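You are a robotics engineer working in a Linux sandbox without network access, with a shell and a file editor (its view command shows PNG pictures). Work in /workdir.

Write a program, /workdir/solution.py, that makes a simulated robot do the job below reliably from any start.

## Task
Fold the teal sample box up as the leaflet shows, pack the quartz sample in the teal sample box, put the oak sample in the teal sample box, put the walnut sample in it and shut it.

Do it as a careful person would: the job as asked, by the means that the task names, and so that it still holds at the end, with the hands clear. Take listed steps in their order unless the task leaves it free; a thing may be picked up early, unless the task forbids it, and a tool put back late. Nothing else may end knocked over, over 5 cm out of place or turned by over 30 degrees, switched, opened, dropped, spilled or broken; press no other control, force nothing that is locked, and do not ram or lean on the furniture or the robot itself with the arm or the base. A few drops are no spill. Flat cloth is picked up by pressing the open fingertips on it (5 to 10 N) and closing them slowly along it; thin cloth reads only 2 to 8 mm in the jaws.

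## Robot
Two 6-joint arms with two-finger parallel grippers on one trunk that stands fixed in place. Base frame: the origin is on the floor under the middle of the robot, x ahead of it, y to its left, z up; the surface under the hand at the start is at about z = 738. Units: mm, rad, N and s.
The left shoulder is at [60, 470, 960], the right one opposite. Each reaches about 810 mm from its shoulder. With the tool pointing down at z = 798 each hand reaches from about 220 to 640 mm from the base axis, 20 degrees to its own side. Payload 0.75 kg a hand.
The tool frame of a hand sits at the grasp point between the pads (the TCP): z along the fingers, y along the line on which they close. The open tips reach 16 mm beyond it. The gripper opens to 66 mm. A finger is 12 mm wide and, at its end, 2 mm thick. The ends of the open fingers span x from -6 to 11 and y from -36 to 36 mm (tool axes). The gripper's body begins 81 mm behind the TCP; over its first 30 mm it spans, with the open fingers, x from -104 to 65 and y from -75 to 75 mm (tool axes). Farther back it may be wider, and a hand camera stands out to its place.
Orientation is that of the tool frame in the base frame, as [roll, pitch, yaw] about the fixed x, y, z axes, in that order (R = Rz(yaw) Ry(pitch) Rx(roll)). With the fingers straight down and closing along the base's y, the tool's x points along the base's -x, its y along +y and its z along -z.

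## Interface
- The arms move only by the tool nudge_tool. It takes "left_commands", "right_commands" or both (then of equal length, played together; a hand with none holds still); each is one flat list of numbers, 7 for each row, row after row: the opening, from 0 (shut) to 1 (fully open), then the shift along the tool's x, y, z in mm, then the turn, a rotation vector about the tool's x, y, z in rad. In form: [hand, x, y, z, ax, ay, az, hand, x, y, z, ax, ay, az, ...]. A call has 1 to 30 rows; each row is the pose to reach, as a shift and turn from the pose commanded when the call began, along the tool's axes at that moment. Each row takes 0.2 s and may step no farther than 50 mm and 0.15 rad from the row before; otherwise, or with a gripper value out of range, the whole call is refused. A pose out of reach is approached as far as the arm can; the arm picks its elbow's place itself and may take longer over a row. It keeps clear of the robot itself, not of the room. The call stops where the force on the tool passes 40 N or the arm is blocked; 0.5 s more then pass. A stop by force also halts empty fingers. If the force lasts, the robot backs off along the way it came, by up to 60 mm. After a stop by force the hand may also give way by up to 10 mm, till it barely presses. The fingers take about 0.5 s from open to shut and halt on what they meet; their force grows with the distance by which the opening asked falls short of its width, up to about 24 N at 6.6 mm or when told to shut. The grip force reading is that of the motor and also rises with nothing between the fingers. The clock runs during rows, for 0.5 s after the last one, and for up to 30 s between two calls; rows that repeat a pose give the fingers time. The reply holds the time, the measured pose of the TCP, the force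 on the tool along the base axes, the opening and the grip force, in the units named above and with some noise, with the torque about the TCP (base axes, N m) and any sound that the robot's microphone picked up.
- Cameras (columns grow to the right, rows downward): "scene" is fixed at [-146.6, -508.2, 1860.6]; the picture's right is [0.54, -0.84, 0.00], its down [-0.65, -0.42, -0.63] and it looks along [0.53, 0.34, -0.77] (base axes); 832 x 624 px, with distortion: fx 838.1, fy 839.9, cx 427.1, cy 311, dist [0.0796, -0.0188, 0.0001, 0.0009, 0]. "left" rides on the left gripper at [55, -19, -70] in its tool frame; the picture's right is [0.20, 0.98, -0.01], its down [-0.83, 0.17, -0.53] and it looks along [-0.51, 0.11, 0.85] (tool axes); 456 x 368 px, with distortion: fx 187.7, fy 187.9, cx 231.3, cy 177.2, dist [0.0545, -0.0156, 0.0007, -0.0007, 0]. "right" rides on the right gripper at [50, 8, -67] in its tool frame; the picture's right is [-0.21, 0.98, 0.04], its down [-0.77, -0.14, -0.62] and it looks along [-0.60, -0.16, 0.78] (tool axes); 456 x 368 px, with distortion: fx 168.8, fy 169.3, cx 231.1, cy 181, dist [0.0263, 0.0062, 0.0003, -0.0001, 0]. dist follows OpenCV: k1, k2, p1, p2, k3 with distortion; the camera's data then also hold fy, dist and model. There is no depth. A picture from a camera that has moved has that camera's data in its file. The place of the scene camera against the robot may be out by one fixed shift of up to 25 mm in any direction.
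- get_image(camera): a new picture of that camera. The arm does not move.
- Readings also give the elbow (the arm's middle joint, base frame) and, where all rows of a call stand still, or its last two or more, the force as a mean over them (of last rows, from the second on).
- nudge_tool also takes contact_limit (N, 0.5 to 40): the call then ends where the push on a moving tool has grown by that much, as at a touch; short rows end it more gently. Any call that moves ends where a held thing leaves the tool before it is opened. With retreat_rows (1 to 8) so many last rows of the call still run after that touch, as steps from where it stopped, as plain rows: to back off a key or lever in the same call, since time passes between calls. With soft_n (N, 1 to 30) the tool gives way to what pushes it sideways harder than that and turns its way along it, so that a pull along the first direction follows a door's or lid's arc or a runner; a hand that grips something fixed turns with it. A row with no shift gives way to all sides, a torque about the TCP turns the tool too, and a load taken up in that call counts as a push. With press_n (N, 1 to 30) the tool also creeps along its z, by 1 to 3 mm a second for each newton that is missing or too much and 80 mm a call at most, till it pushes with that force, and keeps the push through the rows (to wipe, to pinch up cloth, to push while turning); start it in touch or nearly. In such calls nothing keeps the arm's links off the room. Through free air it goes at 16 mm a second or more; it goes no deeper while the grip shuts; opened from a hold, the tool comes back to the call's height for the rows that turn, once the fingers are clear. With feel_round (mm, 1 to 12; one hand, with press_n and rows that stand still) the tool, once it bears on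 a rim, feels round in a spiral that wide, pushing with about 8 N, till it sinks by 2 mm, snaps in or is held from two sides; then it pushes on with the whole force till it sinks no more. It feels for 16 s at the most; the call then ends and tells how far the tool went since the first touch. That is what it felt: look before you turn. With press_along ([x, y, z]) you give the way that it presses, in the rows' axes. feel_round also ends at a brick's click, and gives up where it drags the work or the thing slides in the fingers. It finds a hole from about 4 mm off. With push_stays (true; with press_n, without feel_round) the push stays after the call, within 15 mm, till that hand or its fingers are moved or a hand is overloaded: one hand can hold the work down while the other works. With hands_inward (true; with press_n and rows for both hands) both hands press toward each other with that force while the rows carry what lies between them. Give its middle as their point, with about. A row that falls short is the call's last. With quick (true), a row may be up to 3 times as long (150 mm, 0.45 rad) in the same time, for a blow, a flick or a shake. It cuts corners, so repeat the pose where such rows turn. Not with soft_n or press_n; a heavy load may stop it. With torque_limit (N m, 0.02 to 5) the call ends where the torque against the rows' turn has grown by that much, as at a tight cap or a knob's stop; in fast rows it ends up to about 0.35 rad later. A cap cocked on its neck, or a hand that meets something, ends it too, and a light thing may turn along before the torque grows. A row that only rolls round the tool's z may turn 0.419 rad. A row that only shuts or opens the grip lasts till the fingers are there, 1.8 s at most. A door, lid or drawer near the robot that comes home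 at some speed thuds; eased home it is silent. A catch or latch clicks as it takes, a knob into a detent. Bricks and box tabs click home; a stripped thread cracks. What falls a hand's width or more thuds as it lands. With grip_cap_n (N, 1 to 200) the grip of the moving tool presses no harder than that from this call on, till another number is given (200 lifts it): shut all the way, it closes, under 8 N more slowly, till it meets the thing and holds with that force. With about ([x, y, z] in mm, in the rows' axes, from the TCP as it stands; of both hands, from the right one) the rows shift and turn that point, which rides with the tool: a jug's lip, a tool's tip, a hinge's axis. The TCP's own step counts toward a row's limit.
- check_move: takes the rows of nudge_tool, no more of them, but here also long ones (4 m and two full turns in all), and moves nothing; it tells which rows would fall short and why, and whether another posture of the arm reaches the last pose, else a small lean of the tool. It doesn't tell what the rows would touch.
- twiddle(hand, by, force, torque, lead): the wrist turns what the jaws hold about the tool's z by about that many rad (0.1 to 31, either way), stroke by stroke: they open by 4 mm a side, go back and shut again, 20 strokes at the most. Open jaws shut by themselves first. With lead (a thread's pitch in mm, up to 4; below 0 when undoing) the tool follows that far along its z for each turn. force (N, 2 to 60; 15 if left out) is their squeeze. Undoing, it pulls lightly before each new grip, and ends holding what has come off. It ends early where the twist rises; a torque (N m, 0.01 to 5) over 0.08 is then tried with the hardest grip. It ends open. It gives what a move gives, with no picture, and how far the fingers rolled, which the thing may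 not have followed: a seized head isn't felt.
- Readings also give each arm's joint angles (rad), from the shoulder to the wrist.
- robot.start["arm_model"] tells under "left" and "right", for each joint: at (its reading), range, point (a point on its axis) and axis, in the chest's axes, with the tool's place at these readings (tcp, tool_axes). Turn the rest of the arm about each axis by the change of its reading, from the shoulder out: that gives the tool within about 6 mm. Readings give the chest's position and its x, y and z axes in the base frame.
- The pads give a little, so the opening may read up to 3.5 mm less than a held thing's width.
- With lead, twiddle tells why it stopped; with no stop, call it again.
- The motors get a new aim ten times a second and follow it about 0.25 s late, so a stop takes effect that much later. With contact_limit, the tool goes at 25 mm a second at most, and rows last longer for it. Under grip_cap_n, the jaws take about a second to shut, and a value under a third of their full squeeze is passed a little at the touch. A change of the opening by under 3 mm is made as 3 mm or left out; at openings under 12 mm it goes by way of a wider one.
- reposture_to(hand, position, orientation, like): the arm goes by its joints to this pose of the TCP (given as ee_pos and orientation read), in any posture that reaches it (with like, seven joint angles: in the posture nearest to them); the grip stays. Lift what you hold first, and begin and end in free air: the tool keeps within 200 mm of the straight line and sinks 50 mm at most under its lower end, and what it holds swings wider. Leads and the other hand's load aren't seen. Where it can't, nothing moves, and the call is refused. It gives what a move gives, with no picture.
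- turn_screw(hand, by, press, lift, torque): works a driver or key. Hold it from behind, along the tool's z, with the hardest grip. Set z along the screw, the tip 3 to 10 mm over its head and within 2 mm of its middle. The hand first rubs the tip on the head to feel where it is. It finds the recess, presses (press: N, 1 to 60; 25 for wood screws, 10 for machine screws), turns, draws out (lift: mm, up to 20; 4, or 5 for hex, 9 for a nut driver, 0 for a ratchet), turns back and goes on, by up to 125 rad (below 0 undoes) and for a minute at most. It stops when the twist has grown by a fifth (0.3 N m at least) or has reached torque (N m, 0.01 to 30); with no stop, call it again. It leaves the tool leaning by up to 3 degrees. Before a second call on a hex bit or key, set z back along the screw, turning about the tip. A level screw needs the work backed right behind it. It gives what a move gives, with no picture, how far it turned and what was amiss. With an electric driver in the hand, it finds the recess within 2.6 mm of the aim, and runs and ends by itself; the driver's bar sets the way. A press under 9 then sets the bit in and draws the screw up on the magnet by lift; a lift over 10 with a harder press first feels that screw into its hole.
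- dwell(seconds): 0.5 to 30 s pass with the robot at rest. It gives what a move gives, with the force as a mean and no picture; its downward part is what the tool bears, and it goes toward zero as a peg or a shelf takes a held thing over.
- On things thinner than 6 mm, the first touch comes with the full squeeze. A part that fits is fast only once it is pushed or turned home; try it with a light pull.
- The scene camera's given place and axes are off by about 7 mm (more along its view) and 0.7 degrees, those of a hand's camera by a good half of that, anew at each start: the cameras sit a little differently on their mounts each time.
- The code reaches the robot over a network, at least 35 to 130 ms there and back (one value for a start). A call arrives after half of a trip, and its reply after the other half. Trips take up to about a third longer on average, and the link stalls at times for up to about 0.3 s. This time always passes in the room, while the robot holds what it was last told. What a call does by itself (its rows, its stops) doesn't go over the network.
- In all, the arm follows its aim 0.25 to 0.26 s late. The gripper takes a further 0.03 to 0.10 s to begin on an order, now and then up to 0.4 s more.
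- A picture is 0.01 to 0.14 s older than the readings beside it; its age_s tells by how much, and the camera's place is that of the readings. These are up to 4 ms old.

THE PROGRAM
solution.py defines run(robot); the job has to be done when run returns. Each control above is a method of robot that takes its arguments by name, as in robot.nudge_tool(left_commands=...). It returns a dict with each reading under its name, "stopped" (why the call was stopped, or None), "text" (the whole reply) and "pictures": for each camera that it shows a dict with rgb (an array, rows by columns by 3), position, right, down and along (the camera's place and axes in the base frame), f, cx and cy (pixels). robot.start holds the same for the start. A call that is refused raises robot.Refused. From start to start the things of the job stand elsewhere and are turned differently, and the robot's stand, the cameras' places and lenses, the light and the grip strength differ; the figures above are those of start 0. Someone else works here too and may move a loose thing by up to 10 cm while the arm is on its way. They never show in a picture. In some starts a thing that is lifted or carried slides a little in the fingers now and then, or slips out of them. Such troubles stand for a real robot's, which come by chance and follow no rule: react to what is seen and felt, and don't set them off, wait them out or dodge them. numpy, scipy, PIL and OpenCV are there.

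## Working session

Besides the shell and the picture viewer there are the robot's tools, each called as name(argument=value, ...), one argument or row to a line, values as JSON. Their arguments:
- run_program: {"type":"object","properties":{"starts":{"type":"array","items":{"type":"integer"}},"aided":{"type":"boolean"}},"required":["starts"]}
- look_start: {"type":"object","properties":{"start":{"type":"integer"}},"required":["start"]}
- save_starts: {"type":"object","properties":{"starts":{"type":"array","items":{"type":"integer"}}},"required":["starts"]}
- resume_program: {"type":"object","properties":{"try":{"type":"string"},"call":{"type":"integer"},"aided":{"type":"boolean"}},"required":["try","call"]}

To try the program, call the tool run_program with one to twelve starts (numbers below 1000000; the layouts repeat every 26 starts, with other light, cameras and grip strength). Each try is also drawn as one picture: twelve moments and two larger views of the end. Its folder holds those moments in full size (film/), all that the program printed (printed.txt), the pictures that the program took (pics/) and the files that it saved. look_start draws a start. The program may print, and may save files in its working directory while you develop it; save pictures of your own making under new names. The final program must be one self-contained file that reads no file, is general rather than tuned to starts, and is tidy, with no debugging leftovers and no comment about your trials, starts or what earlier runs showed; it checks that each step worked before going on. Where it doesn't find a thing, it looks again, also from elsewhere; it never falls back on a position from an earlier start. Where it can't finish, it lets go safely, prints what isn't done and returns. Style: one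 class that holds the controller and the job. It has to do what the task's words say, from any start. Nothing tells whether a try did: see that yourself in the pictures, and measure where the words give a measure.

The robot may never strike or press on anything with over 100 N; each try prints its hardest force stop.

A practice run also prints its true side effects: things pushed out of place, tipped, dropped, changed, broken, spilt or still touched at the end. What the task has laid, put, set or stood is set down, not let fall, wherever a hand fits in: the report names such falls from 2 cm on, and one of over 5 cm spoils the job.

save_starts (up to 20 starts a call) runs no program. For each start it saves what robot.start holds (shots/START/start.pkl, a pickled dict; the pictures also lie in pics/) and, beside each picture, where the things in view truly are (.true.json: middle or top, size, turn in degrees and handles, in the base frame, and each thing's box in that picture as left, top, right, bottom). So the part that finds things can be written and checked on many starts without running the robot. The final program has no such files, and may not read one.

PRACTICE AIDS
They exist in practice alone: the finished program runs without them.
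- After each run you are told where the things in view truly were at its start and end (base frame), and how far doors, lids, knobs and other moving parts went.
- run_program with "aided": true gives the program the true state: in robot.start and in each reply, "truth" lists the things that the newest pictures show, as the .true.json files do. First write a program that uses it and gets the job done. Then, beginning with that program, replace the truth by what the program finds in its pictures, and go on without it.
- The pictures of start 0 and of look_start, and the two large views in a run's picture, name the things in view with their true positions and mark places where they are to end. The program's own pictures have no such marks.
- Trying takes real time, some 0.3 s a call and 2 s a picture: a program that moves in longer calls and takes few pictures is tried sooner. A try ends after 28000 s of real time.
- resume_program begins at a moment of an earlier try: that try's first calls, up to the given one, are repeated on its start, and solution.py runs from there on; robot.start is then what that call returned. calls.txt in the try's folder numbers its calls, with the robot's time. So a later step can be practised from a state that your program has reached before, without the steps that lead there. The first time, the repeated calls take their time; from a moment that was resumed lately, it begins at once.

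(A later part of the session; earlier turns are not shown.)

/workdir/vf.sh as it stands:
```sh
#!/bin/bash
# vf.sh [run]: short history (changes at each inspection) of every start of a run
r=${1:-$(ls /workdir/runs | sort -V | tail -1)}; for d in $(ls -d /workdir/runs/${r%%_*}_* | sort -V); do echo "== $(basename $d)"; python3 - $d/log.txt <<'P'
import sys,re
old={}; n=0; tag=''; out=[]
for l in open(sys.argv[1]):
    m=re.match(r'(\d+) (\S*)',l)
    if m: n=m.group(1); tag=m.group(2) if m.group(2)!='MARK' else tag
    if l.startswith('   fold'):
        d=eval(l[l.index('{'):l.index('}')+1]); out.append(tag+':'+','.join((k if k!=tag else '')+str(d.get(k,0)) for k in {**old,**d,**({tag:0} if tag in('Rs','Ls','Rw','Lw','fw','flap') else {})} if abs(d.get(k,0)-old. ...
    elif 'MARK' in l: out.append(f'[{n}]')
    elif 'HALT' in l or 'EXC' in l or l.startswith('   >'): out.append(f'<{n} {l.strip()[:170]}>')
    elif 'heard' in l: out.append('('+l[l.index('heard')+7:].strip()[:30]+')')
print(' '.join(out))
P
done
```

run_program(
  starts=[13,52,18,6],
  aided=true,
)

```text
start 13: the program ran to its end; ended at 860 s after 491 calls; force stops 3, the hardest at 40 N; side effects: sample box front is still touched; sample box lid is still touched; picture: runs/081_start13/film.png
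truly, at the start (base frame, mm): teal sample box middle [505.0, 19.0, 741.0], turned 14.0 degrees; quartz sample middle [489.0, -251.0, 750.0], turned -15.0 degrees; teal sample box inside top [505.0, 21.0, 743.0], turned 14.0 degrees; oak sample middle [608.0, -325.0, 750.0], turned -158.0 degrees; walnut sample middle [516.0, -404.0, 750.0], turned -69.0 degrees; teal sample box left back ear middle [363.0, 109.0, 741.0], turned to 0.0 degrees (shut 90.0, open 0.0); teal sample box left side middle [391.0, -9.0, 741.0], turned to 0.0 degrees (shut 90.0, open 0.0); teal sample box back wall middle [476.0, 138.0, 741.0], turned to -0.0 degrees (shut 90.0, open 0.0); teal sample box left lid wing middle [343.0, 229.0, 741.0], turned to 0.0 degrees (shut 90.0, open 0.0); teal sample box left front ear middle [421.0, -128.0, 741.0], turned to -0.0 degrees (shut 90.0, open 0.0); teal sample box lid middle [448.0, 251.0, 741.0], turned to 0.0 degrees (shut 90.0, open 0.0); teal sample box front wall middle [534.0, -100.0, 741.0], turned to -0.0 degrees (shut 90.0, open 0.0); teal sample box right back ear middle [590.0, 165.0, 741.0], turned to 0.0 degrees (shut 90.0, open 0.0); teal sample box right side middle [619.0, 47.0, 741.0], turned to 0.0 degrees (shut 90.0, open 0.0); teal sample box wall top middle [541.0, -128.0, 741.0], turned to -0.0 degrees (shut 90.0, open 0.0); teal sample box inner wall middle [548.0, -155.0, 741.0], turned to -0.0 degrees (shut 90.0, open 0.0)
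truly, at the end (base frame, mm): teal sample box middle [420.0, 5.0, 741.0], turned 2.0 degrees; quartz sample middle [431.0, -320.0, 750.0], turned -9.0 degrees; teal sample box inside top [420.0, 7.0, 743.0], turned 2.0 degrees; oak sample middle [608.0, -325.0, 750.0], turned -158.0 degrees; walnut sample middle [516.0, -404.0, 750.0], turned -69.0 degrees; teal sample box lid middle [411.0, 244.0, 741.0], turned to 0.0 degrees (shut 90.0, open 0.0); teal sample box front wall middle [425.0, -117.0, 741.0], turned to -0.0 degrees (shut 90.0, open 0.0); teal sample box wall top middle [426.0, -146.0, 741.0], turned to 1.1 degrees (shut 90.0, open 0.0); teal sample box left front ear middle [336.0, -121.0, 767.0], turned to 4.3 degrees (shut 90.0, open 0.0); teal sample box inner wall middle [427.0, -174.0, 742.0], turned to 1.1 degrees (shut 90.0, open 0.0); teal sample box left lid wing middle [303.0, 244.0, 741.0], turned to 0.1 degrees (shut 90.0, open 0.0); teal sample box right front ear middle [486.0, -86.0, 767.0], turned to 89.5 degrees (shut 90.0, open 0.0); teal sample box lid flap middle [406.0, 357.0, 741.0], turned to 0.1 degrees (shut 90.0, open 0.0); teal sample box back wall middle [415.0, 127.0, 741.0], turned to -0.0 degrees (shut 90.0, open 0.0); teal sample box right lid wing middle [517.0, 252.0, 742.0], turned to 1.0 degrees (shut 90.0, open 0.0); teal sample box left side middle [329.0, 2.0, 767.0], turned to 90.3 degrees (shut 90.0, open 0.0)
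truly, parts that move: teal sample box left back ear turns from 90 (shut) to 0 (open) degrees: 0 at the start, -78 to 0 on the way, -40.3 at the end; teal sample box left side turns from 90 (shut) to 0 (open) degrees: 0 at the start, 0 to 160.9 on the way, 90.3 at the end; teal sample box back wall turns from 90 (shut) to 0 (open) degrees: -0 at the start, -0.2 to 14.4 on the way, -0 at the end; teal sample box left lid wing turns from 90 (shut) to 0 (open) degrees: 0 at the start, 0 to 0.1 on the way, 0.1 at the end; teal sample box left front ear turns from 90 (shut) to 0 (open) degrees: -0 at the start, -78.1 to 29.1 on the way, 4.3 at the end; teal sample box lid turns from 90 (shut) to 0 (open) degrees: 0 at the start, -0.1 to 0.1 on the way, 0 at the end; teal sample box front wall turns from 90 (shut) to 0 (open) degrees: -0 at the start, -12.7 to 1.1 on the way, -0 at the end; teal sample box right back ear turns from 90 (shut) to 0 (open) degrees: 0 at the start, -66.7 to 1.1 on the way, -32.5 at the end

start 52: the program ran to its end; ended at 1348 s after 780 calls; force stops 0; side effects: none; picture: runs/081_start52/film.png
truly, at the start (base frame, mm): teal sample box middle [457.0, 114.0, 735.0], turned 7.0 degrees; quartz sample middle [500.0, -186.0, 743.0], turned 19.0 degrees; teal sample box inside top [457.0, 116.0, 736.0], turned 7.0 degrees; oak sample middle [684.0, -160.0, 743.0], turned -41.0 degrees; walnut sample middle [654.0, -267.0, 743.0], turned -167.0 degrees; teal sample box left side middle [341.0, 101.0, 735.0], turned to 0.0 degrees (shut 90.0, open 0.0); teal sample box left back ear middle [327.0, 222.0, 735.0], turned to 0.0 degrees (shut 90.0, open 0.0); teal sample box left front ear middle [355.0, -21.0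, 735.0], turned to -0.0 degrees (shut 90.0, open 0.0); teal sample box back wall middle [443.0, 236.0, 735.0], turned to -0.0 degrees (shut 90.0, open 0.0); teal sample box front wall middle [471.0, -7.0, 735.0], turned to -0.0 degrees (shut 90.0, open 0.0); teal sample box wall top middle [474.0, -36.0, 735.0], turned to -0.0 degrees (shut 90.0, open 0.0); teal sample box left lid wing middle [323.0, 343.0, 735.0], turned to 0.0 degrees (shut 90.0, open 0.0); teal sample box inner wall middle [478.0, -64.0, 735.0], turned to 0.0 degrees (shut 90.0, open 0.0); teal sample box right side middle [574.0, 128.0, 735.0], turned to 0.0 degrees (shut 90.0, open 0.0); teal sample box lid middle [430.0, 352.0, 735.0], turned to 0.0 degrees (shut 90.0, open 0.0); teal sample box right back ear middle [560.0, 249.0, 735.0], turned to 0.0 degrees (shut 90.0, open 0.0)
truly, at the end (base frame, mm): teal sample box middle [435.0, -118.0, 735.0], turned 3.0 degrees; quartz sample middle [513.0, -283.0, 743.0], turned 19.0 degrees; teal sample box inside top [435.0, -116.0, 736.0], turned 3.0 degrees; oak sample middle [684.0, -160.0, 743.0], turned -41.0 degrees; walnut sample middle [654.0, -267.0, 743.0], turned -167.0 degrees; teal sample box left lid wing middle [316.0, 119.0, 735.0], turned to 0.1 degrees (shut 90.0, open 0.0); teal sample box wall top middle [439.0, -212.0, 786.0], turned to 85.8 degrees (shut 90.0, open 0.0); teal sample box front wall middle [439.0, -215.0, 760.0], turned to 89.5 degrees (shut 90.0, open 0.0); teal sample box inner wall middle [439.0, -208.0, 761.0], turned to 93.4 degrees (shut 90.0, open 0.0); teal sample box left back ear middle [368.0, -29.0, 760.0], turned to 91.3 degrees (shut 90.0, open 0.0); teal sample box left side middle [344.0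, -123.0, 760.0], turned to 91.5 degrees (shut 90.0, open 0.0); teal sample box lid middle [423.0, 121.0, 735.0], turned to 0.3 degrees (shut 90.0, open 0.0); teal sample box back wall middle [429.0, 4.0, 735.0], turned to -0.4 degrees (shut 90.0, open 0.0); teal sample box lid flap middle [418.0, 233.0, 735.0], turned to 0.3 degrees (shut 90.0, open 0.0); teal sample box right front ear middle [501.0, -208.0, 760.0], turned to 89.6 degrees (shut 90.0, open 0.0); teal sample box right back ear middle [493.0, -21.0, 760.0], turned to 88.7 degrees (shut 90.0, open 0.0)
truly, parts that move: teal sample box left side turns from 90 (shut) to 0 (open) degrees: 0 at the start, 0 to 156.9 on the way, 91.5 at the end; teal sample box left back ear turns from 90 (shut) to 0 (open) degrees: 0 at the start, -64.7 to 171 on the way, 91.3 at the end; teal sample box left front ear turns from 90 (shut) to 0 (open) degrees: -0 at the start, -64.7 to 170.5 on the way, 89.6 at the end; teal sample box back wall turns from 90 (shut) to 0 (open) degrees: -0 at the start, -3.9 to 14.5 on the way, -0.4 at the end; teal sample box front wall turns from 90 (shut) to 0 (open) degrees: -0 at the start, -0 to 90.7 on the way, 89.5 at the end; teal sample box wall top turns from 90 (shut) to 0 (open) degrees: -0 at the start, -0 to 98.1 on the way, 85.8 at the end; teal sample box left lid wing turns from 90 (shut) to 0 (open) degrees: 0 at the start, 0 to 0.1 on the way, 0.1 at the end; teal sample box inner wall turns from 90 (shut) to 0 (open) degrees: 0 at the start, -1.6 to 110.7 on the way, 93.4 at the end

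start 18: the program ran to its end; ended at 1122 s after 676 calls; force stops 1, the hardest at 40 N; side effects: sample box lid is still touched; picture: runs/081_start18/film.png
truly, at the start (base frame, mm): teal sample box middle [385.0, 243.0, 734.0], turned 8.0 degrees; quartz sample middle [294.0, -35.0, 742.0], turned -51.0 degrees; teal sample box inside top [385.0, 245.0, 735.0], turned 8.0 degrees; oak sample middle [416.0, -1.0, 742.0], turned -76.0 degrees; walnut sample middle [487.0, -112.0, 742.0], turned -1.0 degrees; teal sample box inner wall middle [410.0, 65.0, 734.0], turned to 0.0 degrees (shut 90.0, open 0.0); teal sample box wall top middle [406.0, 93.0, 734.0], turned to -0.0 degrees (shut 90.0, open 0.0); teal sample box left front ear middle [287.0, 106.0, 734.0], turned to -0.0 degrees (shut 90.0, open 0.0); teal sample box front wall middle [402.0, 122.0, 734.0], turned to -0.0 degrees (shut 90.0, open 0.0); teal sample box left side middle [269.0, 227.0, 734.0], turned to 0.0 degrees (shut 90.0, open 0.0); teal sample box back wall middle [368.0, 364.0, 734.0], turned to -0.0 degrees (shut 90.0, open 0.0); teal sample box right side middle [501.0, 259.0, 734.0], turned to 0.0 degrees (shut 90.0, open 0.0); teal sample box left back ear middle [253.0, 348.0, 734.0], turned to 0.0 degrees (shut 90.0, open 0.0); teal sample box right front ear middle [518.0, 138.0, 734.0], turned to -0.0 degrees (shut 90.0, open 0.0); teal sample box right back ear middle [484.0, 380.0, 734.0], turned to 0.0 degrees (shut 90.0, open 0.0); teal sample box lid middle [352.0, 480.0, 734.0], turned to 0.0 degrees (shut 90.0, open 0.0)
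truly, at the end (base frame, mm): teal sample box middle [425.0, -113.0, 734.0], turned 2.0 degrees; quartz sample middle [304.0, -288.0, 742.0], turned -51.0 degrees; teal sample box inside top [425.0, -111.0, 735.0], turned 2.0 degrees; oak sample middle [409.0, -356.0, 742.0], turned -76.0 degrees; walnut sample middle [515.0, -288.0, 742.0], turned -4.0 degrees; teal sample box lid middle [418.0, 126.0, 734.0], turned to 0.0 degrees (shut 90.0, open 0.0); teal sample box inner wall middle [427.0, -203.0, 759.0], turned to 86.1 degrees (shut 90.0, open 0.0); teal sample box front wall middle [427.0, -210.0, 759.0], turned to 89.5 degrees (shut 90.0, open 0.0); teal sample box wall top middle [427.0, -207.0, 784.0], turned to 93.1 degrees (shut 90.0, open 0.0); teal sample box left lid wing middle [311.0, 127.0, 734.0], turned to 0.1 degrees (shut 90.0, open 0.0); teal sample box left side middle [334.0, -116.0, 759.0], turned to 91.5 degrees (shut 90.0, open 0.0); teal sample box lid flap middle [415.0, 239.0, 734.0], turned to 0.3 degrees (shut 90.0, open 0.0); teal sample box right side middle [516.0, -111.0, 759.0], turned to 89.9 degrees (shut 90.0, open 0.0); teal sample box right lid wing middle [525.0, 132.0, 735.0], turned to 5.1 degrees (shut 90.0, open 0.0); teal sample box back wall middle [421.0, 9.0, 734.0], turned to -0.0 degrees (shut 90.0, open 0.0); teal sample box left back ear middle [360.0, -22.0, 758.0], turned to 91.4 degrees (shut 90.0, open 0.0)
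truly, parts that move: teal sample box inner wall turns from 90 (shut) to 0 (open) degrees: 0 at the start, -0.3 to 112.4 on the way, 86.1 at the end; teal sample box wall top turns from 90 (shut) to 0 (open) degrees: -0 at the start, -0 to 98.5 on the way, 93.1 at the end; teal sample box left front ear turns from 90 (shut) to 0 (open) degrees: -0 at the start, -70.8 to 170 on the way, 89.6 at the end; teal sample box front wall turns from 90 (shut) to 0 (open) degrees: -0 at the start, -0 to 90.7 on the way, 89.5 at the end; teal sample box left side turns from 90 (shut) to 0 (open) degrees: 0 at the start, 0 to 158.7 on the way, 91.5 at the end; teal sample box back wall turns from 90 (shut) to 0 (open) degrees: -0 at the start, -4.2 to 14.6 on the way, -0 at the end; teal sample box right side turns from 90 (shut) to 0 (open) degrees: 0 at the start, 0 to 156.5 on the way, 89.9 at the end; teal sample box left back ear turns from 90 (shut) to 0 (open) degrees: 0 at the start, -70.7 to 169.8 on the way, 91.4 at the end

start 6: the program ran to its end; ended at 740 s after 431 calls; force stops 1, the hardest at 40 N; side effects: sample box lid is still touched; picture: runs/081_start6/film.png
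truly, at the start (base frame, mm): teal sample box middle [369.0, 203.0, 738.0], turned -6.0 degrees; quartz sample middle [591.0, -80.0, 746.0], turned 109.0 degrees; teal sample box inside top [370.0, 205.0, 739.0], turned -6.0 degrees; oak sample middle [416.0, -92.0, 746.0], turned -110.0 degrees; walnut sample middle [296.0, -22.0, 746.0], turned -2.0 degrees; teal sample box front wall middle [357.0, 82.0, 738.0], turned to -0.0 degrees (shut 90.0, open 0.0); teal sample box right side middle [486.0, 191.0, 738.0], turned to 0.0 degrees (shut 90.0, open 0.0); teal sample box left side middle [253.0, 215.0, 738.0], turned to 0.0 degrees (shut 90.0, open 0.0); teal sample box back wall middle [382.0, 325.0, 738.0], turned to -0.0 degrees (shut 90.0, open 0.0); teal sample box wall top middle [354.0, 53.0, 738.0], turned to -0.0 degrees (shut 90.0, open 0.0); teal sample box right front ear middle [473.0, 70.0, 738.0], turned to -0.0 degrees (shut 90.0, open 0.0); teal sample box inner wall middle [351.0, 25.0, 738.0], turned to -0.0 degrees (shut 90.0, open 0.0); teal sample box left front ear middle [241.0, 94.0, 738.0], turned to -0.0 degrees (shut 90.0, open 0.0); teal sample box right back ear middle [498.0, 313.0, 738.0], turned to 0.0 degrees (shut 90.0, open 0.0); teal sample box left back ear middle [266.0, 337.0, 738.0], turned to 0.0 degrees (shut 90.0, open 0.0); teal sample box lid middle [394.0, 441.0, 738.0], turned to 0.0 degrees (shut 90.0, open 0.0)
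truly, at the end (base frame, mm): teal sample box middle [427.0, -86.0, 738.0], turned 0.0 degrees; quartz sample middle [413.0, -335.0, 746.0], turned 94.0 degrees; teal sample box inside top [427.0, -85.0, 739.0], turned 0.0 degrees; oak sample middle [511.0, -283.0, 746.0], turned -108.0 degrees; walnut sample middle [315.0, -284.0, 746.0], turned -3.0 degrees; teal sample box lid middle [425.0, 153.0, 738.0], turned to 0.6 degrees (shut 90.0, open 0.0); teal sample box inner wall middle [427.0, -176.0, 764.0], turned to 92.3 degrees (shut 90.0, open 0.0); teal sample box front wall middle [427.0, -183.0, 763.0], turned to 89.5 degrees (shut 90.0, open 0.0); teal sample box left front ear middle [365.0, -180.0, 764.0], turned to 89.6 degrees (shut 90.0, open 0.0); teal sample box wall top middle [427.0, -180.0, 789.0], turned to 86.9 degrees (shut 90.0, open 0.0); teal sample box left side middle [335.0, -87.0, 764.0], turned to 89.3 degrees (shut 90.0, open 0.0); teal sample box left lid wing middle [318.0, 156.0, 738.0], turned to 0.1 degrees (shut 90.0, open 0.0); teal sample box lid flap middle [425.0, 265.0, 738.0], turned to 0.1 degrees (shut 90.0, open 0.0); teal sample box back wall middle [426.0, 36.0, 738.0], turned to -0.8 degrees (shut 90.0, open 0.0); teal sample box right lid wing middle [532.0, 157.0, 738.0], turned to 1.3 degrees (shut 90.0, open 0.0); teal sample box right side middle [518.0, -86.0, 764.0], turned to 90.3 degrees (shut 90.0, open 0.0)
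truly, parts that move: teal sample box front wall turns from 90 (shut) to 0 (open) degrees: -0 at the start, -0 to 90.7 on the way, 89.5 at the end; teal sample box right side turns from 90 (shut) to 0 (open) degrees: 0 at the start, 0 to 157.6 on the way, 90.3 at the end; teal sample box left side turns from 90 (shut) to 0 (open) degrees: 0 at the start, 0 to 156.1 on the way, 89.3 at the end; teal sample box back wall turns from 90 (shut) to 0 (open) degrees: -0 at the start, -1.5 to 14.1 on the way, -0.8 at the end; teal sample box wall top turns from 90 (shut) to 0 (open) degrees: -0 at the start, -0 to 98 on the way, 86.9 at the end; teal sample box right front ear turns from 90 (shut) to 0 (open) degrees: -0 at the start, -62.8 to 169.4 on the way, 89.6 at the end; teal sample box inner wall turns from 90 (shut) to 0 (open) degrees: -0 at the start, -0.2 to 111 on the way, 92.3 at the end; teal sample box left front ear turns from 90 (shut) to 0 (open) degrees: -0 at the start, -62.1 to 172 on the way, 89.6 at the end
```

```bash
cd /workdir; ./vf.sh | cut -c1-2600
```

```text
== 081_start6
[13] pick: <17 > err X-3> [106] <115 > True 45.9> Ls:86,Lfe-29,Lbe-29 [139] preRs:Rs9 preRs:Rs12 Rs:83,Rfe-11,Rbe-11 Rs:90,Rfe-30,Rbe-32 [229] Rfe:88 Rfe:94 Lfe:86 Lfe:94 [293] <302 > True 21.4> fw:45,wt11 <310 > err fw+8> [320] (click, click) roll:Lfe90,fw90,wt86,Rfe90,iw93 <350 > err fw+4 wt+39 iw-31 X+2> [363] bring: Rbe:91 Lbe:83 Lbe:91 [426] <9999 9999 EXC Halt('stopped in row 8 (left hand): the force on the tool passed its limit at 40 N (the readings are from after the stop); the commanded pose is now the measured>
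== 081_start13
[13] <16 HALT no hold on the quartz sample> pick: <16 > err X+5> [81] Ls:0 bring: Ls:0 Ls:0 bring: Ls:0 bring: <205 > True 39.3> Ls:Lbe-41,Lfe-41,90 [229] bring: bring: preRs:Rs8 <271 > err Rs-3> preRs:Ls86,Rs12 <290 > err Rs+3 X-3> Rs:83,Rfe-10,Rbe-10 <313 > err X-3> Rs:Rfe-30,Rbe-33,90 <338 > err Rs-3 X-3> [349] Rfe:90 <355 > err X-3> <370 HALT stopped in row 16 (right hand): the force on the tool passed its limit at 40 N (the readings are from after the stop); the commanded pose is now the measured one> Lfe:-2,Ls91 bring: <407 HALT left hand out of reach, approached as far as the arm can: row 1 (row 1: the arm can't take that pose from this posture; short by 0.0 mm and 0.087 rad)> Lfe:5 bring: <443 HALT left hand out of reach, approached as far as the arm can: row 1 (row 1: the arm can't take that pose from this posture; short by 0.0 mm and 0.087 rad)> Lfe:5 bring: <475 HALT stopped in row 13 (right hand): the force on the tool passed its limit at 40 N (the readings are from after the stop); the commanded pose is now the measured one> Lfe:5 <9999 9999 EXC Halt('stopped in row 2 (left hand): the force on the tool passed its limit at 40 N (the readings are from after the stop); the commanded pose is now the measured>
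== 081_start18
[13] <14 HALT no hold on the walnut sample> pick: <14 > err X+4 Y+3> [114] <123 > True 42.9> Ls:88,Lfe-35,Lbe-35 [147] preRs:Rs9 <159 > err Rs-3> preRs:Ls85,Rs12 <178 > err X-2> Rs:83,Rfe-11,Rbe-11 Rs:90,Rfe-28,Rbe-30 [237] Rfe:88 Rfe:94 Lfe:Ls88,86 Lfe:93 <291 > err Lfe-3> [301] <310 > True 21.2> fw:45,wt11 <318 > err fw+7> [328] (click, click) roll:Lfe90,fw90,wt95,Rfe90,iw84 <358 > err iw-37> [371] bring: Rbe:88 Lbe:84 Lbe:92 [438] bring: preRw:Rw5 <469 > err X+2> preRw: <488 > err X+2 A+2> bring: preRw: <522 > err X+2> preRw: <541 > err X+2> bring: preRw: <576 > err X+2> preRw: preRw: <614 > err X+2> bring: preRw: <647 > err X+2 A+2> preRw: <666 > err X+2> <9999 9999 EXC Halt('stopped in row 4 (right hand): the force on the tool passed its limit at 40 N (the readings are from after the stop); the commanded pose is now the measure>
== 081_start52
[16] : <16 > err X-8> [86] Ls:0 bring: <129 > False 9.4> Ls:9 <150 > False 81.8> Ls:40 bring: Ls:87,Lbe-30,Lfe-30 [204] preRs:Rs9 preRs:Rs12 Rs:83,Rfe-11,Rbe-11 Rs:Rfe-29,Rbe-30,90 [294] Rfe:86 bring: Rfe:93 <333 > err Rfe-3> Lfe:89 <351 > err Lfe-4> Lfe:95 <367 > err Lfe-4> [375] <384 > False 0.1> fw:wt3,0 <404 > True 21.5> fw:wt9,45 <412 > err fw+5> [422] (click, click) roll:Lfe90,wt85,fw90,Rfe90,iw94 <452 > err iw+8> [465] Rbe:89 bring: Lbe:82 Lbe:92 [527] bring: preRw:Rw5 <558 > err X+2> preRw: <577 > err A+2> bring: <588 > err A+2> preRw: preRw: <630 > err X+2 A+2> bring: preRw: <663 > err X+2> preRw: <682 > err A+2> preRw: <701 > err A+3> bring: <712 > err A+2> preRw: <734 > err X+2 A+2> preRw: <753 > err Rw-3> preRw: <772 > err Y+2 A+2> <9999 9999 EXC Halt('Rw does not fold') [('run', 6), ('whole', 143), ('fold_box', 295), ('crease', 286)]>
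```

```bash
cd /workdir && ls && wc -l *.py
```

```text
__pycache__
cam.py
chain.py
dev.py
dev0.py
job.py
job_064.py
job_077.py
job_old.py
kin.py
motion.py
pics
runs
shape.py
shots
sight.py
solution.py
spot.py
start0
tools
v.sh
va.sh
vf.sh
   22 cam.py
    6 chain.py
   81 dev.py
   25 dev0.py
  339 job.py
  164 job_064.py
  213 job_077.py
   73 job_old.py
   47 kin.py
  163 motion.py
   76 shape.py
  125 sight.py
    6 solution.py
   62 spot.py
 1402 total
```

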